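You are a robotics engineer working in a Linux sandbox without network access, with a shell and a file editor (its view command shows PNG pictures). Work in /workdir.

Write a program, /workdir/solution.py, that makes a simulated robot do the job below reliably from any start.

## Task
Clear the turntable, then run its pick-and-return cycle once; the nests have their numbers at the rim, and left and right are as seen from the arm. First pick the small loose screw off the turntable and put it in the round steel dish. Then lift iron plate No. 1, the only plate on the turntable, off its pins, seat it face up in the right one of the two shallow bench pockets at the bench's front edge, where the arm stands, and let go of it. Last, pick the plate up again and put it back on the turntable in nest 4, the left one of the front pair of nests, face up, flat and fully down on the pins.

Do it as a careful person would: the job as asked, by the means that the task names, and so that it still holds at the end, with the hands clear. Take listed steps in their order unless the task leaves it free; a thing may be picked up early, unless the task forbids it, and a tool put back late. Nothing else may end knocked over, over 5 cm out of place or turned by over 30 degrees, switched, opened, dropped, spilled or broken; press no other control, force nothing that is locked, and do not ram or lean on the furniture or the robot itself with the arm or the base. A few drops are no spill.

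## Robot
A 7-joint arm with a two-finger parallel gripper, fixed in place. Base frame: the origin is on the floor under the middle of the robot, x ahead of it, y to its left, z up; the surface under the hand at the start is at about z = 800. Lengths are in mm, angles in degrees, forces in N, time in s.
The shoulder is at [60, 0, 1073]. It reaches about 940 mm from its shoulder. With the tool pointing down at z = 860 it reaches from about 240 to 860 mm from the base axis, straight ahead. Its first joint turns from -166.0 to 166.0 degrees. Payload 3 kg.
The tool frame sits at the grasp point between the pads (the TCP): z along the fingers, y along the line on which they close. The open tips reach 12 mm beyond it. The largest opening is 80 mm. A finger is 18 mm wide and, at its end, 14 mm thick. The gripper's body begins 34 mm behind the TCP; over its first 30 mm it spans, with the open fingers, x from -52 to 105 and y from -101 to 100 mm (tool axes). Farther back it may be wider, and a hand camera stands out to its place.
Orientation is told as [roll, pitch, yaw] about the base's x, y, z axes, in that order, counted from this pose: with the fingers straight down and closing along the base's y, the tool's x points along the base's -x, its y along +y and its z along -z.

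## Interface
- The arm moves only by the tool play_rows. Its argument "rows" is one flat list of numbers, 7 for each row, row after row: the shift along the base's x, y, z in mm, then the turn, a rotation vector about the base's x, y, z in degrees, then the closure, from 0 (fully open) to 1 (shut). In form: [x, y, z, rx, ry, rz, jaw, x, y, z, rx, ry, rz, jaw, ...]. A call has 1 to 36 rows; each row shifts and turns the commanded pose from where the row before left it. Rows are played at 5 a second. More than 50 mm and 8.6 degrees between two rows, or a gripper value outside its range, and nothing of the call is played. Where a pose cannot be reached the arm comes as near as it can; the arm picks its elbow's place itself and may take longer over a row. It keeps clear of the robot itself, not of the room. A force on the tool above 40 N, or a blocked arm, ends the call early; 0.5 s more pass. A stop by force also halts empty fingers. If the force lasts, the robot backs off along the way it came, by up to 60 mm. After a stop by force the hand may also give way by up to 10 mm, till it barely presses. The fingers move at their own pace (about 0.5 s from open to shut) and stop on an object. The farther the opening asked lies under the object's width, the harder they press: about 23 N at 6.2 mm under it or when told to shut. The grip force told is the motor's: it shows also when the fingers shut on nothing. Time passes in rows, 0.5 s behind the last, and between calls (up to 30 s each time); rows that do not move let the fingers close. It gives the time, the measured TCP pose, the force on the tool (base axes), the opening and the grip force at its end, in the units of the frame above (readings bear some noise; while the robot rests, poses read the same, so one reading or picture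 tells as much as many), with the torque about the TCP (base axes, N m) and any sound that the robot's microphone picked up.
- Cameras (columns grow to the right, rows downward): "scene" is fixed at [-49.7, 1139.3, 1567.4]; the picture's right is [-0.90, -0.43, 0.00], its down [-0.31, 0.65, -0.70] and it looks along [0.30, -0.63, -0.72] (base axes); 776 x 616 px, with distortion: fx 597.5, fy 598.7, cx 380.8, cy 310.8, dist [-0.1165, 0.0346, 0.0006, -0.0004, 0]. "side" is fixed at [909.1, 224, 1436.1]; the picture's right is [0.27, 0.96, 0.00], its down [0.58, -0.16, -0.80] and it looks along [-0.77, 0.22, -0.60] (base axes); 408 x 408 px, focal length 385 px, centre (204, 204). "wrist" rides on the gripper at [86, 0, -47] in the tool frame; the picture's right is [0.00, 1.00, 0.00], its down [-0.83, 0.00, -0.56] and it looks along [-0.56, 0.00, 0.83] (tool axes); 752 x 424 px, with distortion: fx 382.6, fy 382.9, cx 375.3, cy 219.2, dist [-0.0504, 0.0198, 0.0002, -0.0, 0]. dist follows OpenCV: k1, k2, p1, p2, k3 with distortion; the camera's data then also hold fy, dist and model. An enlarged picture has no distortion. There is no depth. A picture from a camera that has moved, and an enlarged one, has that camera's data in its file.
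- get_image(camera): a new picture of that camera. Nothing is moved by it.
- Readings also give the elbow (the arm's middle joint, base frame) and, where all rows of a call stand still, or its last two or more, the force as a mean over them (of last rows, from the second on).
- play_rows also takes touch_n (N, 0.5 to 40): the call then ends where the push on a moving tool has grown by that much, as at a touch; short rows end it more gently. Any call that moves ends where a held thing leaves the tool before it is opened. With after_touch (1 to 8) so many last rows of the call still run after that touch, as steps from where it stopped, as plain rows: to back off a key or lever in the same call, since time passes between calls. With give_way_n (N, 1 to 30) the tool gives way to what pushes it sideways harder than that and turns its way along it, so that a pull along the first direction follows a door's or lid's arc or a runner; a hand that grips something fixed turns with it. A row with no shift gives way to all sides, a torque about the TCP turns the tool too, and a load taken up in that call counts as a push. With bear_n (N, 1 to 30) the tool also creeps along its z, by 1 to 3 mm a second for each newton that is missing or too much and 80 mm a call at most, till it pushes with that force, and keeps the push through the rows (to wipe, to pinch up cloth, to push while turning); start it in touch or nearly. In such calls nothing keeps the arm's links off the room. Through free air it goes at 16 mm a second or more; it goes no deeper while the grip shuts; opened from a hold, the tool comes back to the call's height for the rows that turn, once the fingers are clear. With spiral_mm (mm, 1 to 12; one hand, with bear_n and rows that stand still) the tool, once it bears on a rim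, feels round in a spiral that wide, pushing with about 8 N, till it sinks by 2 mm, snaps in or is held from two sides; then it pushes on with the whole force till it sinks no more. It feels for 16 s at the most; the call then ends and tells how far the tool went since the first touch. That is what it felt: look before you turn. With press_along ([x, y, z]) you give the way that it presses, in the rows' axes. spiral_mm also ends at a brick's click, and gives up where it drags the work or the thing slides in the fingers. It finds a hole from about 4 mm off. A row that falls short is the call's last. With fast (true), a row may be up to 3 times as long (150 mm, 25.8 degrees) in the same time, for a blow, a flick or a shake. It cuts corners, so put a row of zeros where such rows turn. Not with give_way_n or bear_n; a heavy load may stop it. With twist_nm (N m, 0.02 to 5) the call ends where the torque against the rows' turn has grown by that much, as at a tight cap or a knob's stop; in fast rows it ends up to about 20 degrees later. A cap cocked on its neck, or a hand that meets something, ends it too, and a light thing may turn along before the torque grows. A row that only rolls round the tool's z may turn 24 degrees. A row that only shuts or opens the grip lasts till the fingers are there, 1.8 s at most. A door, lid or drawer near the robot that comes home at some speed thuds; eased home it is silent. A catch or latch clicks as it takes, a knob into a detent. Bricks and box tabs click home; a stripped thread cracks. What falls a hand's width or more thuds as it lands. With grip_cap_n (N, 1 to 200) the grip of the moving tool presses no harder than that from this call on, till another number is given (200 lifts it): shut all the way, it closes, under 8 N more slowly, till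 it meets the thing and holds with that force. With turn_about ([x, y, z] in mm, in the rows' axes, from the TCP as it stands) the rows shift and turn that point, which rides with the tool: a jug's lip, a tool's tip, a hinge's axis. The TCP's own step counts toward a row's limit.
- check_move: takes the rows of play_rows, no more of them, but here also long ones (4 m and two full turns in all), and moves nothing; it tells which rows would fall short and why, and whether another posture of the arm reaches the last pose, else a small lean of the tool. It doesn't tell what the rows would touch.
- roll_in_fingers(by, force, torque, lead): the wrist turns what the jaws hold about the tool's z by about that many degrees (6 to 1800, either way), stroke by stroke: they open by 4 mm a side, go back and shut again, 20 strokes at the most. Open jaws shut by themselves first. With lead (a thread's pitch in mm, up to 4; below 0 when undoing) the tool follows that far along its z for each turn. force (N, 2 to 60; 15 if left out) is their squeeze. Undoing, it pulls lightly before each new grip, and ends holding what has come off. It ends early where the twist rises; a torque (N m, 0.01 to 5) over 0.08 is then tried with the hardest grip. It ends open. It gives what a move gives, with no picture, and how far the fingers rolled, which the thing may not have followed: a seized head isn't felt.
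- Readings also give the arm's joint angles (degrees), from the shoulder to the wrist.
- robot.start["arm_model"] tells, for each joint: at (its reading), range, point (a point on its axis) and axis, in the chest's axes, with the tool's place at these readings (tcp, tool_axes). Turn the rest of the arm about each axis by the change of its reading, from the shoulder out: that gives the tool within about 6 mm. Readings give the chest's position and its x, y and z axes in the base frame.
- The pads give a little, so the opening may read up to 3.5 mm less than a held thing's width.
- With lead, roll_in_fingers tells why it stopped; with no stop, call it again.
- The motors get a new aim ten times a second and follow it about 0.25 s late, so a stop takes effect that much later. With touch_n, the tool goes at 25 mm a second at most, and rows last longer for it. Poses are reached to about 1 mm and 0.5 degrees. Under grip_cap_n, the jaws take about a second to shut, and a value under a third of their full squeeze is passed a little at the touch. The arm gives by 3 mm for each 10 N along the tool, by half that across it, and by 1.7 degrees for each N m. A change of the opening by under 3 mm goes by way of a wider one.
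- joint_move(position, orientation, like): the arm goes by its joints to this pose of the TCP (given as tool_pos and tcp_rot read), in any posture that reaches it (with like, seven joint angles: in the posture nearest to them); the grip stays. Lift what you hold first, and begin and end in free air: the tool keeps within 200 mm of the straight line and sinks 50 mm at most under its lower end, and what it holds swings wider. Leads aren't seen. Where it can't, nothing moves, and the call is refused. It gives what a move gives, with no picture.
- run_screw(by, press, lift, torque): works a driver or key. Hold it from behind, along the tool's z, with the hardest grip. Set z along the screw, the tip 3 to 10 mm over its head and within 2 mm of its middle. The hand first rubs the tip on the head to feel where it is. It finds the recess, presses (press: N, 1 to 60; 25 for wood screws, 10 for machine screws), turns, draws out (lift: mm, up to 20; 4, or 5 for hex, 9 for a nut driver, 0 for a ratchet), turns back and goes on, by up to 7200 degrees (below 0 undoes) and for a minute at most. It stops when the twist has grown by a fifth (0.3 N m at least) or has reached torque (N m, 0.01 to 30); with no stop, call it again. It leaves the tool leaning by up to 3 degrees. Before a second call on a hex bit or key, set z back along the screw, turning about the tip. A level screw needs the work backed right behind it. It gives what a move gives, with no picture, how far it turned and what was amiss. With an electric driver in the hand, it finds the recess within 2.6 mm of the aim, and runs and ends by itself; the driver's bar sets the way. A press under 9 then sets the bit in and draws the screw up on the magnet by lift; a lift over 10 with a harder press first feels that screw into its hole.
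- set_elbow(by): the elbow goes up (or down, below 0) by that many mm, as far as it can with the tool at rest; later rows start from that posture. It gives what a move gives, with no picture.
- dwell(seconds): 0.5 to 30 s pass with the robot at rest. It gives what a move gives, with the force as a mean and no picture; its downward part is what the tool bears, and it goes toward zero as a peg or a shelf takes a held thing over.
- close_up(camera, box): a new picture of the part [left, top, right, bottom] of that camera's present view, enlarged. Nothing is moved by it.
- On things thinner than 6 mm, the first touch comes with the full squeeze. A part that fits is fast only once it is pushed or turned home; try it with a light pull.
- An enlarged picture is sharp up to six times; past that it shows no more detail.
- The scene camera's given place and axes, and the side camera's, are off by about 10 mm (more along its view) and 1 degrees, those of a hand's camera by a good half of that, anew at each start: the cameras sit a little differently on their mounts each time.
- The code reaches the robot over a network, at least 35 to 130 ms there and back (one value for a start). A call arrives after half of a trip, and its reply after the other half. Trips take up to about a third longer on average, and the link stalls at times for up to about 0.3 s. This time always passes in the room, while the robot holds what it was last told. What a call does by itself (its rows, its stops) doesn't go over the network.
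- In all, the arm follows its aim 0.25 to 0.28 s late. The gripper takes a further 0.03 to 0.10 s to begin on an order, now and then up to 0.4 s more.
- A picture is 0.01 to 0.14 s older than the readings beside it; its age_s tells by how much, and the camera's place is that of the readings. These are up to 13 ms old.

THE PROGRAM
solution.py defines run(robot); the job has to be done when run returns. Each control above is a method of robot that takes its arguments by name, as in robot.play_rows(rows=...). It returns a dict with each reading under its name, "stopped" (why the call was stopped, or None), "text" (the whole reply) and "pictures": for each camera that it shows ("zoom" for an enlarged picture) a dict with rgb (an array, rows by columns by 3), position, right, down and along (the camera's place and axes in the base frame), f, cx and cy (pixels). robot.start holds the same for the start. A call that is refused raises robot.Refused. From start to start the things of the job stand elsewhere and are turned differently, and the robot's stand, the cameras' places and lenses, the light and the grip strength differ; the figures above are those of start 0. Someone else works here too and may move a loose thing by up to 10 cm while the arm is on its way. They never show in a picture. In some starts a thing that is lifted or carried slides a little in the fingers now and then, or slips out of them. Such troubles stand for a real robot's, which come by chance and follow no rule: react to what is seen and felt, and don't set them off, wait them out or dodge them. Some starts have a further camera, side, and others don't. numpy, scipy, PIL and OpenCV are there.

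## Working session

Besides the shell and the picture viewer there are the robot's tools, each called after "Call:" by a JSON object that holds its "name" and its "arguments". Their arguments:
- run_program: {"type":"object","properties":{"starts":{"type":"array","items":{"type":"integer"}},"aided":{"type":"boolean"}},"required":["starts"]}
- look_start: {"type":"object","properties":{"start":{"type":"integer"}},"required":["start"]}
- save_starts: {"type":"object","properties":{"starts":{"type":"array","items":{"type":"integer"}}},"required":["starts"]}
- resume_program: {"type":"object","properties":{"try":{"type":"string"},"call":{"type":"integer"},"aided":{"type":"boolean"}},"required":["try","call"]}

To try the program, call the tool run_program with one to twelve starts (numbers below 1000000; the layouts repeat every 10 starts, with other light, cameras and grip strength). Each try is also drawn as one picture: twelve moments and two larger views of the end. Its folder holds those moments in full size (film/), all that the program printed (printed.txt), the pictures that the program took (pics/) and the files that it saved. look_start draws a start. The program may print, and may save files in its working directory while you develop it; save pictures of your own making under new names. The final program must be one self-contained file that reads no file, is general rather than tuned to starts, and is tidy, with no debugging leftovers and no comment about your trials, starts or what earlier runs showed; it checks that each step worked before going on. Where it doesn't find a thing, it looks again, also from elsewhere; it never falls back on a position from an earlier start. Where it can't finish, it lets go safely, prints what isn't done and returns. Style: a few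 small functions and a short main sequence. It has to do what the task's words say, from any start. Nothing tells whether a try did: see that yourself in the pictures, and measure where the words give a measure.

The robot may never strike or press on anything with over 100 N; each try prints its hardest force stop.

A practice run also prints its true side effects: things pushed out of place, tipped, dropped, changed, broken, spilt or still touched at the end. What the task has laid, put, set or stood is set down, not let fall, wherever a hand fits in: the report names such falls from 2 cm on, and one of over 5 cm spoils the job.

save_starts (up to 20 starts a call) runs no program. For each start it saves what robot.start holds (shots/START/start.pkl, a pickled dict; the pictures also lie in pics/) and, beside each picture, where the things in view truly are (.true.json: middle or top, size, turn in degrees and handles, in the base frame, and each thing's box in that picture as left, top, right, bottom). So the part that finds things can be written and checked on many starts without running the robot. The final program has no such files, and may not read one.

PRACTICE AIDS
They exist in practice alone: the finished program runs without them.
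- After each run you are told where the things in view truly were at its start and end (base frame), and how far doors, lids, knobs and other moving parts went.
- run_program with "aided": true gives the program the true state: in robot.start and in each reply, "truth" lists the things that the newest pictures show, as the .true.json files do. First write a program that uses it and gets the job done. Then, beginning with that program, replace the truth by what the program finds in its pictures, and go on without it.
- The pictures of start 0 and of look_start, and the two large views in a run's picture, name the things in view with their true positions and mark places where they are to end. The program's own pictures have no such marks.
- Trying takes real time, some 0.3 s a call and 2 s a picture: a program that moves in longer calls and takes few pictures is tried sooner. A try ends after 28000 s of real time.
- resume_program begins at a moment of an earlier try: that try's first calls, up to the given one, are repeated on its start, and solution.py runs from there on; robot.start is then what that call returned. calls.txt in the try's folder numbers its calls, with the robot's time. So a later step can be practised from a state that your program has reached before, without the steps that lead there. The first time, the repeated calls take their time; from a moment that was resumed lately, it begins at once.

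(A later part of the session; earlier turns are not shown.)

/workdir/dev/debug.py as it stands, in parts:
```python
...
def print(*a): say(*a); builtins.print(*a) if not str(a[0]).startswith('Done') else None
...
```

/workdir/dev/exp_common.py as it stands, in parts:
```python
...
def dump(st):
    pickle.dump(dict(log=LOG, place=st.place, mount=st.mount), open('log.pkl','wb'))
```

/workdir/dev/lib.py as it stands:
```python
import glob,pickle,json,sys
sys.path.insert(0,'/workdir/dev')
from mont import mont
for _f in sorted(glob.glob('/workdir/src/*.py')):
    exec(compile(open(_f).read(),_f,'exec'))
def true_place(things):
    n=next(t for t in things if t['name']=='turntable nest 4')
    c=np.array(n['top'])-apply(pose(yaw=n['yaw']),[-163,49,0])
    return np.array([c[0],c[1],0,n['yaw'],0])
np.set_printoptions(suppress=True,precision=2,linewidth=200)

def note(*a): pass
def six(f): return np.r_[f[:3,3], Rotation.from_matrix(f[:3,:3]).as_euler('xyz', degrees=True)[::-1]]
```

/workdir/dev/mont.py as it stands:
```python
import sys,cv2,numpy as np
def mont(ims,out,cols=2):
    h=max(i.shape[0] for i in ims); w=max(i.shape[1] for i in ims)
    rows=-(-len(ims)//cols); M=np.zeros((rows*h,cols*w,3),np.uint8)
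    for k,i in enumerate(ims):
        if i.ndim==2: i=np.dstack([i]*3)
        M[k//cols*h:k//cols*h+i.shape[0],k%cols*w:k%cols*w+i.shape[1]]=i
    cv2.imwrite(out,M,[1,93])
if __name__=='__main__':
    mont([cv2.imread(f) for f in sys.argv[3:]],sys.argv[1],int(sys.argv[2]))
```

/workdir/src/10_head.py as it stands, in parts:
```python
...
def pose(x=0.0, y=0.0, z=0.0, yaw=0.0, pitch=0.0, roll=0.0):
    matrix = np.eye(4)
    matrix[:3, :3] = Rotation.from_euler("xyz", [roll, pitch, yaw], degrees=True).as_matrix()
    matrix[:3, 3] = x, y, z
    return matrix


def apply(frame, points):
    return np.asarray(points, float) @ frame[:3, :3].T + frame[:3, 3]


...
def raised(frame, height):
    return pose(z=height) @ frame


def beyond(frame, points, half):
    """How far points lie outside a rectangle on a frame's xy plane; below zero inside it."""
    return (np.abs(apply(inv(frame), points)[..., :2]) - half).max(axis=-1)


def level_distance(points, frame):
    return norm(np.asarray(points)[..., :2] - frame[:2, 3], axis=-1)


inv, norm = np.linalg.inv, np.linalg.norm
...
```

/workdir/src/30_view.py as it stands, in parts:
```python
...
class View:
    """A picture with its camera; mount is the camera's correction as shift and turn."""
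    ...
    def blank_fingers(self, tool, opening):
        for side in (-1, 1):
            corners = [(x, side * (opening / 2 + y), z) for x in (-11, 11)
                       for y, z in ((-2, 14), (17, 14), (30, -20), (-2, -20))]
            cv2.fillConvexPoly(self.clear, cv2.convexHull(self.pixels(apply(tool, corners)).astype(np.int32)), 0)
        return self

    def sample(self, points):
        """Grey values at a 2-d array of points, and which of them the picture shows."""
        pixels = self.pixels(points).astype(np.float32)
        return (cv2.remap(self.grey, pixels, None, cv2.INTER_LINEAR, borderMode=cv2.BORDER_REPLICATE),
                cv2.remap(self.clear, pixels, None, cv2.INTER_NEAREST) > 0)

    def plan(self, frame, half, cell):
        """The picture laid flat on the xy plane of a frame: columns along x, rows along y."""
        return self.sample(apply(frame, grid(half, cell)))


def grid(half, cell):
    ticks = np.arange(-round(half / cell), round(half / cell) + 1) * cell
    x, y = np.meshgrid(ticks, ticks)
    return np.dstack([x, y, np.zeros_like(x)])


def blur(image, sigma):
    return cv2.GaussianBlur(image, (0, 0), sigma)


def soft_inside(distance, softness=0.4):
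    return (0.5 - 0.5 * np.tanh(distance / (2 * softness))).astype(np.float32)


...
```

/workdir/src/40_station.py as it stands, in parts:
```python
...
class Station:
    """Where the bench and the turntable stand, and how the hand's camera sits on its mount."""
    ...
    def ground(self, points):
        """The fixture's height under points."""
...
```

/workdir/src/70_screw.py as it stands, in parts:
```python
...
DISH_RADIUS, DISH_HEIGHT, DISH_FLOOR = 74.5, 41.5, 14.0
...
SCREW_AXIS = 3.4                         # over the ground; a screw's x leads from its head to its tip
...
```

```bash
cd /workdir; cat > dev/data.py <<'E'
exec(open('/workdir/dev/lib.py').read())
def logs(pattern):
    for f in sorted(glob.glob(f'/workdir/runs/{pattern}*/log.pkl')):
        L=pickle.load(open(f,'rb')); st=Station(L['place']); st.mount=L['mount']
        yield f.split('/')[-2], L['log'], st
def view(e,st): return View(e['pic'],st.mount).blank_fingers(e['tool'],e['opening'])
def thing(e,name):
    return next((t for t in (e['truth'] or []) if name in t['name'] and 'tilt' in t),None)
E
cat > dev/t_d2.py <<'E'
exec(open('/workdir/dev/data.py').read())
ims=[]; D=[]
for name,log,st in logs('00[678]'):
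    for i,e in enumerate(log):
        n=[x for x in e.get('notes',[]) if x[0]=='dish']
        if not n or e['holding']: continue
        dish=n[0][2]; s=thing(e,'screw')
        has= s is not None and level_distance(s['centre'],dish)<60
        v=view(e,st); D.append((name,i,has,e['pic'],st.mount,dish,s))
        if i>5 and (not name.startswith('006') or i<14):
            im=v.plan(raised(dish,17.4),64,0.7)[0].astype(np.uint8).copy(); cv2.putText(im,f'{name[2]}{name[-1]} {i} {int(has)}',(2,12),0,0.45,255,1); ims.append(im)
pickle.dump(D,open('/tmp/dishes.pkl','wb')); print(len(D))
mont(ims,'v/a.jpg',7)
E
python3 dev/t_d2.py
```

```text
40
```

View /workdir/v/a.jpg

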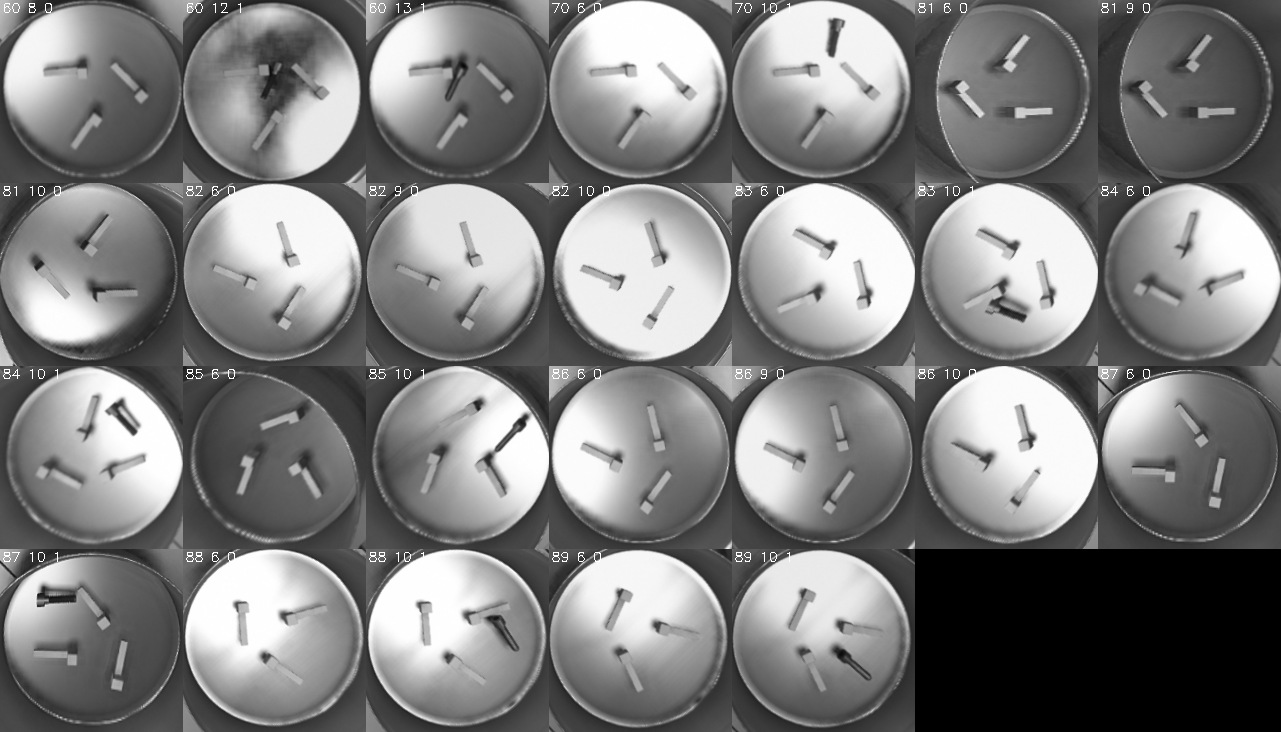

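```bash
cd /workdir; cat > dev/t_d3.py <<'E'
exec(open('/workdir/dev/data.py').read())
def maps(view, points, allowed, cell):
    image, inside = view.sample(points)
    slant = level_distance(points, view.camera) / (view.camera[2, 3] - points[..., 2])
    allowed = allowed & (slant < 1.0) & (blur(inside.astype(np.float32), 6 / cell) > 0.97)
    image = np.log(image + 20) - 5
    smooth = blur(image, 0.8/cell)
    out=[]
    for yaw in range(0, 360, 12):
        x, y, _ = np.moveaxis(apply(pose(yaw=-yaw), grid(24, cell)), 2, 0)
        shank = np.maximum(np.abs(x - 2.5) - 11, np.abs(y) - 2.5)
        head = np.maximum(np.abs(x + 11) - 2.8, np.abs(y) - 4.3)
        ends = np.maximum(np.abs(np.abs(x) - 18.5) - 3.5, np.abs(y) - 3)
        weight = soft_inside(np.minimum(shank, head) - 5, 0.7) + 1.5 * soft_inside(ends)
        weight /= weight.sum()
        shape = np.maximum(soft_inside(shank), 0.6 * soft_inside(head))
        back = weight*(1-np.maximum(soft_inside(shank-1), soft_inside(head-1))); back/=back.sum()
        shape -= (shape * weight).sum()
        mean, square, match, around = (cv2.filter2D(source, -1, kernel) for source, kernel in (
            (image, weight), (image ** 2, weight), (image, -shape * weight),(image,back)))
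        score = allowed * match / np.sqrt((np.abs(square - mean ** 2) + 0.01) * (shape ** 2 * weight).sum())
        dark = around - cv2.dilate(smooth, ((np.abs(x-3.5)<7.5)&(np.abs(y)<0.8)).astype(np.uint8))
        out.append((score,dark))
    return np.array(out)
def report(M,points,s):
    near = level_distance(points,pose(*s['centre']))<12 if s else np.zeros(points.shape[:2],bool)
    far = level_distance(points,pose(*s['centre']))>30 if s else ~near
    sc,dk=M[:,0],M[:,1]; comb=sc*np.sqrt(np.clip(dk/0.6,0,1))
    r=[]
    for m in (near,far):
        c=comb*m; k=np.unravel_index(c.argmax(),c.shape); r+=[(sc*m).max(),c[k],sc[k]*m[k[1:]],dk[k]*m[k[1:]]]
    return np.array(r), points[k[1:]]
if sys.argv[1]=='dish':
  for name,i,has,pic,mount,dish,s in pickle.load(open('/tmp/dishes.pkl','rb')):
    v=View(pic,mount); points = apply(raised(dish, DISH_FLOOR + SCREW_AXIS), grid(80, 0.8))
    print(name,i,*report(maps(v,points,level_distance(points,dish)<58,0.8),points,s if has else None)[:1])
else:
  for name,log,st in logs(sys.argv[1]):
    dish=next(x[2] for e in log for x in e.get('notes',[]) if x[0]=='dish')
    for i,e in enumerate(log[:int(sys.argv[2])]):
        if e['holding'] or e['tool'][2,3]<910: continue
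        v=view(e,st); near=apply(v.camera,(0,0,(v.camera[2,3]-810)/-v.camera[2,2]))
        points=apply(pose(*near),grid(190,1.0)); points[...,2]=st.ground(points)+3.4
        allowed=(beyond(st.bench, points, (380, 480)) < 0) & (level_distance(points, dish) > 80)
        r,p=report(maps(v,points,allowed,1.0),points,thing(e,'screw'))
        print(name,i,r,apply(inv(st.bench),p).round(),flush=True)
E
python3 dev/t_d3.py dish; (python3 dev/t_d3.py '008_start[126]' 14 > /tmp/a.txt & python3 dev/t_d3.py '006' 19 > /tmp/b.txt; wait; cat /tmp/a.txt /tmp/b.txt)
```

```text
006_start0 5 [-0.    0.    0.   -0.    0.51  0.28  0.47  0.22]
006_start0 8 [ 0.    0.    0.   -0.    0.57  0.4   0.57  0.3 ]
006_start0 12 [0.53 0.45 0.52 0.45 0.45 0.28 0.43 0.25]
006_start0 13 [0.6  0.44 0.54 0.41 0.4  0.21 0.38 0.19]
006_start0 19 [0.59 0.45 0.53 0.43 0.42 0.24 0.37 0.25]
006_start0 25 [0.6  0.44 0.53 0.41 0.41 0.21 0.38 0.18]
006_start0 31 [0.59 0.44 0.53 0.42 0.4  0.2  0.4  0.15]
007_start0 5 [0.   0.   0.   0.   0.41 0.19 0.36 0.17]
007_start0 6 [ 0.   -0.   -0.   -0.    0.58  0.37  0.5   0.33]
007_start0 10 [0.9  0.9  0.9  1.02 0.58 0.36 0.51 0.3 ]
008_start1 5 [ 0.    0.    0.   -0.    0.58  0.36  0.58  0.23]
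008_start1 6 [-0.    0.    0.   -0.    0.24  0.12  0.24  0.15]
008_start1 9 [-0.    0.    0.   -0.    0.2   0.11  0.2   0.18]
008_start1 10 [-0.   -0.   -0.   -0.    0.66  0.58  0.61  0.54]
008_start2 5 [ 0.   -0.   -0.   -0.    0.45  0.21  0.39  0.17]
008_start2 6 [ 0.   -0.   -0.   -0.    0.55  0.32  0.46  0.29]
008_start2 9 [ 0.   -0.   -0.   -0.    0.56  0.33  0.47  0.3 ]
008_start2 10 [ 0.   -0.   -0.   -0.    0.63  0.44  0.63  0.3 ]
008_start3 5 [ 0.    0.    0.   -0.    0.44  0.22  0.41  0.17]
008_start3 6 [0.   0.   0.   0.   0.73 0.62 0.71 0.45]
008_start3 10 [0.81 0.81 0.81 1.02 0.74 0.65 0.73 0.48]
008_start4 5 [-0.    0.    0.    0.    0.64  0.42  0.64  0.26]
008_start4 6 [0.   0.   0.   0.   0.63 0.44 0.61 0.31]
008_start4 10 [0.79 0.79 0.79 1.02 0.64 0.45 0.61 0.32]
008_start5 5 [-0.    0.    0.   -0.    0.57  0.38  0.55  0.29]
008_start5 6 [ 0.   -0.   -0.   -0.    0.16  0.08  0.16  0.13]
008_start5 10 [0.62 0.61 0.62 0.57 0.55 0.34 0.5  0.27]
008_start6 5 [-0.   -0.   -0.   -0.    0.47  0.3   0.46  0.25]
008_start6 6 [ 0.   -0.   -0.   -0.    0.59  0.42  0.59  0.3 ]
008_start6 9 [ 0.   -0.   -0.   -0.    0.59  0.43  0.59  0.32]
008_start6 10 [ 0.    0.    0.   -0.    0.68  0.61  0.68  0.47]
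008_start7 5 [-0.   -0.   -0.   -0.    0.5   0.34  0.47  0.32]
008_start7 6 [ 0.    0.    0.   -0.    0.59  0.44  0.54  0.41]
008_start7 10 [0.76 0.76 0.76 1.14 0.56 0.38 0.52 0.31]
008_start8 5 [-0.    0.    0.   -0.    0.65  0.4   0.65  0.23]
008_start8 6 [ 0.    0.    0.   -0.    0.63  0.4   0.63  0.25]
008_start8 10 [0.68 0.65 0.66 0.58 0.64 0.42 0.64 0.26]
008_start9 5 [ 0.   -0.   -0.   -0.    0.61  0.39  0.59  0.27]
008_start9 6 [ 0.   -0.   -0.   -0.    0.67  0.48  0.64  0.33]
008_start9 10 [0.69 0.66 0.67 0.58 0.66 0.46 0.65 0.31]
008_start1 0 [0.83 0.83 0.83 0.91 0.64 0.6  0.64 0.53] [   6. -116.  819.]
008_start1 1 [0.75 0.74 0.75 0.59 0.56 0.48 0.56 0.44] [-42. -82. 823.]
008_start1 2 [0.84 0.84 0.84 1.03 0.56 0.53 0.53 0.66] [-221.  -18.  819.]
008_start1 3 [0.85 0.85 0.85 0.93 0.55 0.48 0.52 0.5 ] [-267.  171.  799.]
008_start1 4 [-0.    0.    0.    0.    0.49  0.45  0.48  0.51] [-249.   43.  803.]
008_start1 5 [ 0.    0.    0.   -0.    0.52  0.46  0.46  0.6 ] [-288.  449.  803.]
008_start1 6 [-0.    0.    0.    0.    0.52  0.42  0.44  0.54] [-100.  350.  799.]
008_start1 7 [0.82 0.82 0.82 0.88 0.57 0.55 0.55 0.59] [  33. -128.  819.]
008_start1 8 [0.8  0.8  0.8  0.81 0.58 0.47 0.58 0.38] [-208.  -92.  819.]
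008_start1 9 [0.81 0.81 0.81 0.83 0.57 0.56 0.56 0.62] [-113.  363.  799.]
008_start1 10 [0.74 0.74 0.74 0.79 0.42 0.37 0.41 0.48] [-262.  406.  803.]
008_start1 11 [-0.    0.    0.   -0.    0.57  0.57  0.57  0.6 ] [  21. -165.  819.]
008_start1 12 [ 0.   -0.   -0.   -0.    0.58  0.56  0.56  0.68] [  18. -163.  819.]
008_start2 0 [0.85 0.85 0.85 0.85 0.61 0.53 0.59 0.48] [   6. -119.  819.]
008_start2 1 [0.75 0.75 0.75 0.74 0.58 0.53 0.57 0.53] [-60. -70. 823.]
008_start2 2 [0.85 0.85 0.85 0.95 0.51 0.45 0.5  0.48] [-221.   19.  819.]
008_start2 3 [0.84 0.84 0.84 0.93 0.57 0.49 0.49 0.74] [-268.  171.  799.]
008_start2 4 [ 0.   -0.   -0.   -0.    0.51  0.45  0.51  0.48] [-250.   39.  803.]
008_start2 5 [-0.    0.    0.   -0.    0.52  0.41  0.49  0.41] [-88. 236. 803.]
008_start2 6 [-0.    0.    0.    0.    0.52  0.43  0.5   0.44] [-88. 237. 803.]
008_start2 7 [0.84 0.84 0.84 0.74 0.67 0.58 0.67 0.45] [-152.  266.  799.]
008_start2 8 [0.82 0.82 0.82 0.83 0.56 0.38 0.53 0.32] [-210.  -91.  819.]
008_start2 9 [ 0.    0.    0.   -0.    0.51  0.41  0.49  0.42] [-82. 238. 803.]
008_start2 10 [ 0.    0.    0.   -0.    0.46  0.35  0.39  0.47] [-48. 400. 803.]
008_start2 11 [-0.   -0.   -0.   -0.    0.56  0.54  0.56  0.56] [  21. -168.  819.]
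008_start2 12 [ 0.   -0.   -0.    0.    0.58  0.54  0.58  0.53] [ -80. -105.  819.]
008_start6 0 [0.84 0.84 0.84 0.85 0.56 0.43 0.53 0.39] [   6. -109.  819.]
008_start6 1 [0.76 0.72 0.76 0.54 0.56 0.49 0.54 0.49] [-63. -68. 823.]
008_start6 2 [0.83 0.83 0.83 0.7  0.59 0.47 0.5  0.52] [-221.   79.  819.]
008_start6 3 [0.84 0.84 0.84 0.98 0.57 0.48 0.53 0.48] [-342.  171.  799.]
008_start6 4 [ 0.   -0.   -0.   -0.    0.51  0.44  0.5   0.47] [-252.   25.  803.]
008_start6 5 [0.77 0.72 0.77 0.53 0.58 0.48 0.56 0.43] [ -7. 209. 819.]
008_start6 6 [-0.    0.    0.   -0.    0.55  0.52  0.52  0.62] [-87. 236. 803.]
008_start6 7 [0.84 0.84 0.84 0.68 0.63 0.47 0.62 0.35] [-136.  252.  799.]
008_start6 8 [0.83 0.83 0.83 0.93 0.53 0.36 0.49 0.32] [-207.  -90.  819.]
008_start6 9 [-0.    0.    0.   -0.    0.53  0.51  0.51  0.6 ] [-77. 240. 803.]
008_start6 10 [-0.   -0.   -0.   -0.    0.48  0.34  0.43  0.37] [ -7. 209. 819.]
008_start6 11 [ 0.   -0.   -0.   -0.    0.59  0.56  0.57  0.57] [  21. -165.  819.]
008_start6 12 [ 0.   -0.   -0.   -0.    0.6   0.57  0.57  0.64] [  17. -163.  819.]
006_start0 0 [0.86 0.86 0.86 0.81 0.6  0.54 0.59 0.51] [  31. -129.  819.]
006_start0 1 [0.78 0.76 0.78 0.57 0.56 0.52 0.56 0.53] [-64. -67. 823.]
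006_start0 2 [0.85 0.85 0.85 0.65 0.61 0.45 0.5  0.5 ] [-221.  -18.  819.]
006_start0 3 [0.88 0.88 0.88 0.9  0.56 0.49 0.5  0.59] [-268.  171.  799.]
006_start0 4 [ 0.   -0.   -0.   -0.    0.51  0.48  0.5   0.56] [-253.   -7.  803.]
006_start0 5 [0.65 0.57 0.61 0.52 0.6  0.5  0.52 0.56] [-121.  221.  803.]
006_start0 6 [0.85 0.85 0.85 0.86 0.6  0.49 0.6  0.4 ] [-162.  266.  799.]
006_start0 7 [0.82 0.82 0.82 0.79 0.58 0.42 0.54 0.36] [-208.  -91.  819.]
006_start0 8 [-0.   -0.   -0.   -0.    0.55  0.53  0.53  0.6 ] [-96. 233. 803.]
006_start0 9 [0.76 0.75 0.75 0.71 0.52 0.44 0.51 0.44] [-89.  26. 823.]
006_start0 10 [0.75 0.75 0.75 0.67 0.48 0.41 0.46 0.48] [-268.  171.  799.]
006_start0 12 [ 0.   -0.   -0.   -0.    0.51  0.4   0.43  0.52] [-58. 337. 803.]
006_start0 13 [-0.   -0.   -0.   -0.    0.54  0.53  0.53  0.6 ] [-103.  230.  803.]
006_start0 14 [-0.   -0.   -0.   -0.    0.55  0.48  0.55  0.44] [-66.  65. 823.]
006_start0 15 [-0.   -0.   -0.   -0.    0.61  0.5   0.61  0.4 ] [-162.  265.  799.]
006_start0 16 [-0.   -0.   -0.   -0.    0.62  0.5   0.62  0.4 ] [-162.  265.  799.]
006_start0 17 [-0.    0.    0.   -0.    0.6   0.52  0.58  0.48] [-301.  416.  803.]
```

```bash
cd /workdir && ls && wc -l src/*.py dev/*.py && cat src/10_head.py src/20_arm.py src/30_view.py
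```

```text
dev
pics
runs
shots
solution.py
src
src_old
start0
v
   82 src/10_head.py
  152 src/20_arm.py
   75 src/30_view.py
  110 src/40_station.py
   90 src/50_shape.py
   82 src/60_cell.py
  152 src/70_screw.py
   94 src/80_plate.py
   28 src/90_job.py
   73 dev/ba.py
   44 dev/base.py
    8 dev/data.py
   44 dev/debug.py
   33 dev/exp_common.py
   15 dev/fk.py
   13 dev/lib.py
   10 dev/mont.py
   21 dev/o1.py
   30 dev/o2.py
   12 dev/show.py
   30 dev/t_ba2.py
   28 dev/t_cal.py
   23 dev/t_clutter.py
   11 dev/t_coarse.py
   13 dev/t_d2.py
   46 dev/t_d3.py
   27 dev/t_dish.py
   13 dev/t_plate.py
   47 dev/t_pm.py
   41 dev/t_screw.py
   22 dev/t_tri.py
   14 dev/t_where.py
    8 dev/v1.py
 1491 total
"""Clear the screw off the turntable, then take the plate to the bench pocket and back to nest 4.

Lengths are in mm, angles in degrees. Poses are 4 x 4 matrices in the robot's base frame.
The bench frame lies under the turntable's axis: x away from the arm, y to the arm's left.
"""
import cv2
import numpy as np
from scipy.optimize import least_squares
from scipy.spatial.transform import Rotation


class Failed(Exception):
    """A step could not be finished."""


# ---------------------------------------------------------------- geometry

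def pose(x=0.0, y=0.0, z=0.0, yaw=0.0, pitch=0.0, roll=0.0):
    matrix = np.eye(4)
    matrix[:3, :3] = Rotation.from_euler("xyz", [roll, pitch, yaw], degrees=True).as_matrix()
    matrix[:3, 3] = x, y, z
    return matrix


def apply(frame, points):
    return np.asarray(points, float) @ frame[:3, :3].T + frame[:3, 3]


def yaw_of(frame):
    return np.degrees(np.arctan2(frame[1, 0], frame[0, 0]))


def step_between(start, end):
    """The shift and the rotation vector that lead from one pose to another."""
    turn = Rotation.from_matrix(end[:3, :3] @ start[:3, :3].T).as_rotvec(degrees=True)
    return np.r_[end[:3, 3] - start[:3, 3], turn]


def raised(frame, height):
    return pose(z=height) @ frame


def beyond(frame, points, half):
    """How far points lie outside a rectangle on a frame's xy plane; below zero inside it."""
    return (np.abs(apply(inv(frame), points)[..., :2]) - half).max(axis=-1)


def level_distance(points, frame):
    return norm(np.asarray(points)[..., :2] - frame[:2, 3], axis=-1)


inv, norm = np.linalg.inv, np.linalg.norm

# ---------------------------------------------------------------- the fixture and the hand

BENCH_Z, POCKET_Z, NEST_Z, TABLE_Z, HUB_Z = 800.0, 796.0, 816.0, 820.0, 837.5
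TABLE_RADIUS, HUB_RADIUS, SEAT_HALF = 250.0, 90.0, (59.0, 44.0)
NESTS = [pose(yaw=turn) @ pose(-163, side, NEST_Z) for turn in (0, 90, 180, 270) for side in (49, -49)]
NEST_4 = NESTS[0]
POCKETS = [pose(x, y, POCKET_Z, yaw) for x, y, yaw in (
    (-313.2, -133.8, 0), (-313.2, 128.2, 0), (-143.2, -308.8, 90), (126.8, -308.8, 90),
    (-143.2, 305.2, 90), (126.8, 305.2, 90), (312, -133.8, 0), (312, 128.2, 0))]
RIGHT_POCKET = POCKETS[0]
PINS = np.vstack([apply(nest, [(-32, 0, 0), (32, 0, 0)]) for nest in NESTS])
HOLES = np.vstack([apply(pocket, [(-32, 0, 0.6), (32, 0, 0.6)]) for pocket in POCKETS])
BOLTS = np.array([(x, y, BENCH_Z) for x, y in (
    (-377.1, -2.8), (-302.1, -374.2), (-302.1, 369.4), (-272.1, -411.2), (-272.1, 406.5),
    (5.5, -374.2), (5.5, 369.4), (5.5, -411.2), (5.5, 406.5))])
PIN_RADIUS, PIN_HEIGHT = 3.0, 6.5
UPRIGHTS = np.array([(-379, -394, 15, 30), (-379, 388, 15, 30), (379, -394, 15, 30), (379, 388, 15, 30),
                     (-320, 452, 15, 15), (315, -458, 15, 15)], float)   # x, y and half sizes

DOWN = pose(pitch=180)                   # the tool with its fingers straight down
TIP, FINGER_WIDTH, FINGER_THICKNESS, FULL_OPENING = 12.4, 18.0, 14.0, 80.0
CAMERA = pose(86, 0, -47, yaw=90, roll=-34.2)     # the hand's camera in the tool's frame
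HAND_BALLS = np.array([(0, -70, -65, 40), (0, 70, -65, 40), (86, 0, -52, 30), (-25, 0, -60, 32),
                       (0, 0, -120, 60), (0, 0, -210, 65), (0, 0, -260, 55)], float)   # x, y, z, radius
FOREARM_BALLS = ((0, 0, 62), (0, 75, 60), (60, 85, 42), (120, 75, 42), (180, 45, 55), (240, 0, 65),
                 (300, -20, 70))                  # distance behind the wrist, offset to the side, radius
LEAST_ROOM, AMPLE_ROOM = 10.0, 55.0


# ---------------------------------------------------------------- the arm

class Arm:
    """Moves the tool and keeps the links off the uprights of the bench."""

    def __init__(self, robot):
        self.robot, self.state, self.jaw = robot, robot.start, 0.0
        self.model = {key: np.array(value, float) for key, value in robot.start["arm_model"].items()}
        self.chest = np.array(robot.start["chest position"])

    @property
    def tool(self):
        roll, pitch, yaw = self.state["tcp_rot"]
        return pose(*self.state["tool_pos"], yaw, pitch, roll) @ DOWN

    @property
    def opening(self):
        return self.state["opening"]

    @property
    def holding(self):
        return self.jaw == 1 and self.opening > 1.5

    def play(self, rows, **options):
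        """Play rows of shift and turn with the present grip; tell why they were stopped, if so."""
        self.state = self.robot.play_rows(rows=[float(v) for row in rows for v in (*row, self.jaw)], **options)
        return self.state["stopped"]

    def set_opening(self, width):
        self.jaw = float(np.clip(1 - width / FULL_OPENING, 0, 1))
        self.play([np.zeros(6)] * 4)

    def rise(self, height, speed=60.0):
        count = min(int(height / (speed / 5)) + 1, 35)
        return self.play([(0, 0, height / count, 0, 0, 0)] * count + [np.zeros(6)])

    def lower(self, depth, force, row=0.6):
        """Go down slowly, by this much at most; tell whether something was touched."""
        count = int(depth / row) + 1
        return any(self.play([(0, 0, -depth / count, 0, 0, 0)] * min(count - first, 36), touch_n=force)
                   for first in range(0, count, 36))

    def links(self, joints):
        """Points and axes of the joints, and the tool's pose, at these joint angles."""
        chain, points, axes = pose(*self.chest), [], []
        for point, axis, angle in zip(self.model["point"], self.model["axis"], joints - self.model["at"]):
            points.append(apply(chain, point))
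            axes.append(chain[:3, :3] @ axis)
            turn = np.eye(4)
            turn[:3, :3] = cv2.Rodrigues(axis * np.radians(angle))[0]
            turn[:3, 3] = point - turn[:3, :3] @ point
            chain = chain @ turn
        tool = np.eye(4)
        tool[:3, :3], tool[:3, 3] = self.model["tool_axes"].T, self.model["tcp"]
        return np.array(points), np.array(axes), chain @ tool

    def solve(self, goal, seed):
        """Joint angles near a seed that reach a pose with the seed's third joint, or None."""
        joints, free = np.array(seed, float), [0, 1, 3, 4, 5, 6]
        low, high = self.model["range"].T
        for _ in range(20):
            points, axes, tool = self.links(joints)
            error = step_between(tool, goal)
            if norm(error) < 0.05:
                return joints if np.all((joints > low + 3) & (joints < high - 3)) else None
            jacobian = np.c_[np.radians(np.cross(axes, tool[:3, 3] - points)), axes][free].T
            change = np.linalg.lstsq(jacobian, error, rcond=None)[0]
            joints[free] += change / max(1, np.abs(change).max() / 20)
        return None

    def clearance(self, joints, bench):
        """The narrowest gap between the arm, taken as a set of balls, and the uprights."""
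        if joints is None:
            return -np.inf
        points, axes, tool = self.links(joints)
        elbow, wrist = points[3], points[4]
        balls = [(*(elbow + side * axes[3]), 65) for side in (-70, 0, 70)]
        balls += [(*(wrist - back * axes[4] + side * axes[5]), radius) for back, side, radius in FOREARM_BALLS]
        balls = np.vstack([balls, np.c_[apply(tool, HAND_BALLS[:, :3]), HAND_BALLS[:, 3]]])
        apart = np.abs(apply(inv(bench), balls[:, :3])[:, None, :2] - UPRIGHTS[:, :2]) - UPRIGHTS[:, 2:]
        return (norm(np.maximum(apart, 0), axis=2) - balls[:, 3:]).min()

    def posture(self, goal, bench):
        """The joint angles for a pose that swing the elbow least and leave ample room, and that room."""
        heading = np.degrees(np.arctan2(goal[1, 3], goal[0, 3] - self.model["point"][0, 0]))
        middle = self.model["range"][6].mean()
        roll = (heading - yaw_of(goal @ DOWN) - middle + 180) % 360 + middle - 180
        best, best_room = None, -np.inf
        for swing in (0, -10, 10, -20, 20, -30, 30, -40, 40):
            joints = self.solve(goal, (heading - swing, 20, swing, 110, 0, 55, roll))
            room = self.clearance(joints, bench)
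            if room > best_room + 3:
                best, best_room = joints, room
            if best_room > AMPLE_ROOM:
                break
        return best, best_room

    def easiest(self, choices, bench):
        """Of pairs of cost and pose, the pose that is best once reach, room and wrist turn are counted."""
        best, best_cost = None, np.inf
        for cost, goal in sorted(choices, key=lambda choice: choice[0]):
            if cost >= best_cost:
                break
            joints, room = self.posture(goal, bench)
            if room > LEAST_ROOM:
                cost += max(AMPLE_ROOM - room, 0) + max(abs(joints[6] - self.model["range"][6].mean()) - 120, 0)
                if cost < best_cost:
                    best, best_cost = goal, cost
        if best is None:
            raise Failed("a place is out of reach")
        return best

    def route(self, first, last, count):
        """Postures that lead from one to another with the tool on a straight line; None where none does."""
        start, end = (self.links(joints)[2][:3, 3] for joints in (first, last))
        for share in np.arange(1, count + 1) / count:
            seed = first + share * (last - first)
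            waypoint = self.links(seed)[2]
            waypoint[:3, 3] = start + share * (end - start)
            yield self.solve(waypoint, seed)

    def travel(self, goal, bench):
        """Go to a pose through free air: straight, or by way of the bench's middle where uprights are near."""
        first, (last, room) = np.array(self.state["joint angles"]), self.posture(goal, bench)
        if room < LEAST_ROOM:
            raise Failed("a place is out of reach")
        ways = [[first, last]]
        for end in (self.tool, goal):
            inward = pose(*apply(bench, (-200, 0, max(self.tool[2, 3], goal[2, 3]))) - end[:3, 3]) @ end
            ways.append([first, self.posture(inward, bench)[0], last])
        ways = [way for way in ways + [ways[1][:2] + ways[2][1:]] if all(joints is not None for joints in way)]
        enough = min(room, self.clearance(first, bench), AMPLE_ROOM) - 10
        way = max(ways, key=lambda way: min(enough, *(
            self.clearance(joints, bench) for leg in zip(way, way[1:]) for joints in self.route(*leg, 8))))
        stride = 300 if min(self.tool[2, 3], goal[2, 3]) > 920 else 110
        steps = []
        for a, b in zip(way, way[1:]):
            length = norm(step_between(self.links(a)[2], self.links(b)[2])[:3])
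            steps += self.route(a, b, int(max(length / stride, abs(a[2] - b[2]) / (stride / 10))) + 1)
        for joints in steps[:-1]:
            if joints is not None:
                self.move(self.links(joints)[2], joints)
        self.move(goal, last)

    def move(self, goal, joints):
        roll, pitch, yaw = Rotation.from_matrix((goal @ DOWN)[:3, :3]).as_euler("xyz", degrees=True)
        self.state = self.robot.joint_move(position=goal[:3, 3].tolist(), orientation=[roll, pitch, yaw],
                                           like=[float(angle) for angle in joints])
        if self.state["stopped"]:
            raise Failed("the arm was stopped: " + self.state["stopped"])


# ---------------------------------------------------------------- pictures

class View:
    """A picture with its camera; mount is the camera's correction as shift and turn."""

    def __init__(self, picture, mount=(0,) * 6):
        self.picture, self.grey = picture, picture["rgb"].mean(axis=2).astype(np.float32)
        self.clear = np.pad(np.ones(np.array(self.grey.shape) - 4, np.uint8), 2)
        self.told = np.eye(4)
        self.told[:3] = np.c_[picture["right"], picture["down"], picture["along"], picture["position"]]
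        self.remount(mount)

    def remount(self, mount):
        self.camera = self.told @ pose(*mount)
        return self

    def pixels(self, points):
        p = self.picture
        k1, k2, p1, p2 = p.get("dist", np.zeros(4))[:4]
        local = apply(inv(self.camera), points)
        depth = np.maximum(local[..., 2], 1e-3)
        x, y = np.clip(local[..., 0] / depth, -1.3, 1.3), np.clip(local[..., 1] / depth, -1.3, 1.3)
        r2 = x * x + y * y
        gain = 1 + k1 * r2 + k2 * r2 * r2
        x, y = x * gain + 2 * p1 * x * y + p2 * (r2 + 2 * x * x), y * gain + p1 * (r2 + 2 * y * y) + 2 * p2 * x * y
        return np.stack([p["cx"] + p["f"] * x, p["cy"] + p.get("fy", p["f"]) * y], axis=-1)

    def blank_fingers(self, tool, opening):
        for side in (-1, 1):
            corners = [(x, side * (opening / 2 + y), z) for x in (-11, 11)
                       for y, z in ((-2, 14), (17, 14), (30, -20), (-2, -20))]
            cv2.fillConvexPoly(self.clear, cv2.convexHull(self.pixels(apply(tool, corners)).astype(np.int32)), 0)
        return self

    def sample(self, points):
        """Grey values at a 2-d array of points, and which of them the picture shows."""
        pixels = self.pixels(points).astype(np.float32)
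        return (cv2.remap(self.grey, pixels, None, cv2.INTER_LINEAR, borderMode=cv2.BORDER_REPLICATE),
                cv2.remap(self.clear, pixels, None, cv2.INTER_NEAREST) > 0)

    def plan(self, frame, half, cell):
        """The picture laid flat on the xy plane of a frame: columns along x, rows along y."""
        return self.sample(apply(frame, grid(half, cell)))


def grid(half, cell):
    ticks = np.arange(-round(half / cell), round(half / cell) + 1) * cell
    x, y = np.meshgrid(ticks, ticks)
    return np.dstack([x, y, np.zeros_like(x)])


def blur(image, sigma):
    return cv2.GaussianBlur(image, (0, 0), sigma)


def soft_inside(distance, softness=0.4):
    return (0.5 - 0.5 * np.tanh(distance / (2 * softness))).astype(np.float32)


def to_segment(points, start, end):
    along = np.asarray(end, float) - start
    share = np.clip((points - start) @ along / max(along @ along, 1e-9), 0, 1)
    return norm(points - start - share[..., None] * along, axis=-1)


def peak(score, cell):
    """The height of a score map's top and its offset from the map's middle."""
    _, height, _, (column, row) = cv2.minMaxLoc(score)
    place = np.array([column, row], float)
    if 0 < min(column, row) and max(column, row) < len(score) - 1:
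        for axis, (a, b, c) in enumerate((score[row, column - 1:column + 2], score[row - 1:row + 2, column])):
            place[axis] += 0.5 * (a - c) / min(a - 2 * b + c, -1e-9)
    return height, (place - (len(score) - 1) / 2) * cell
```

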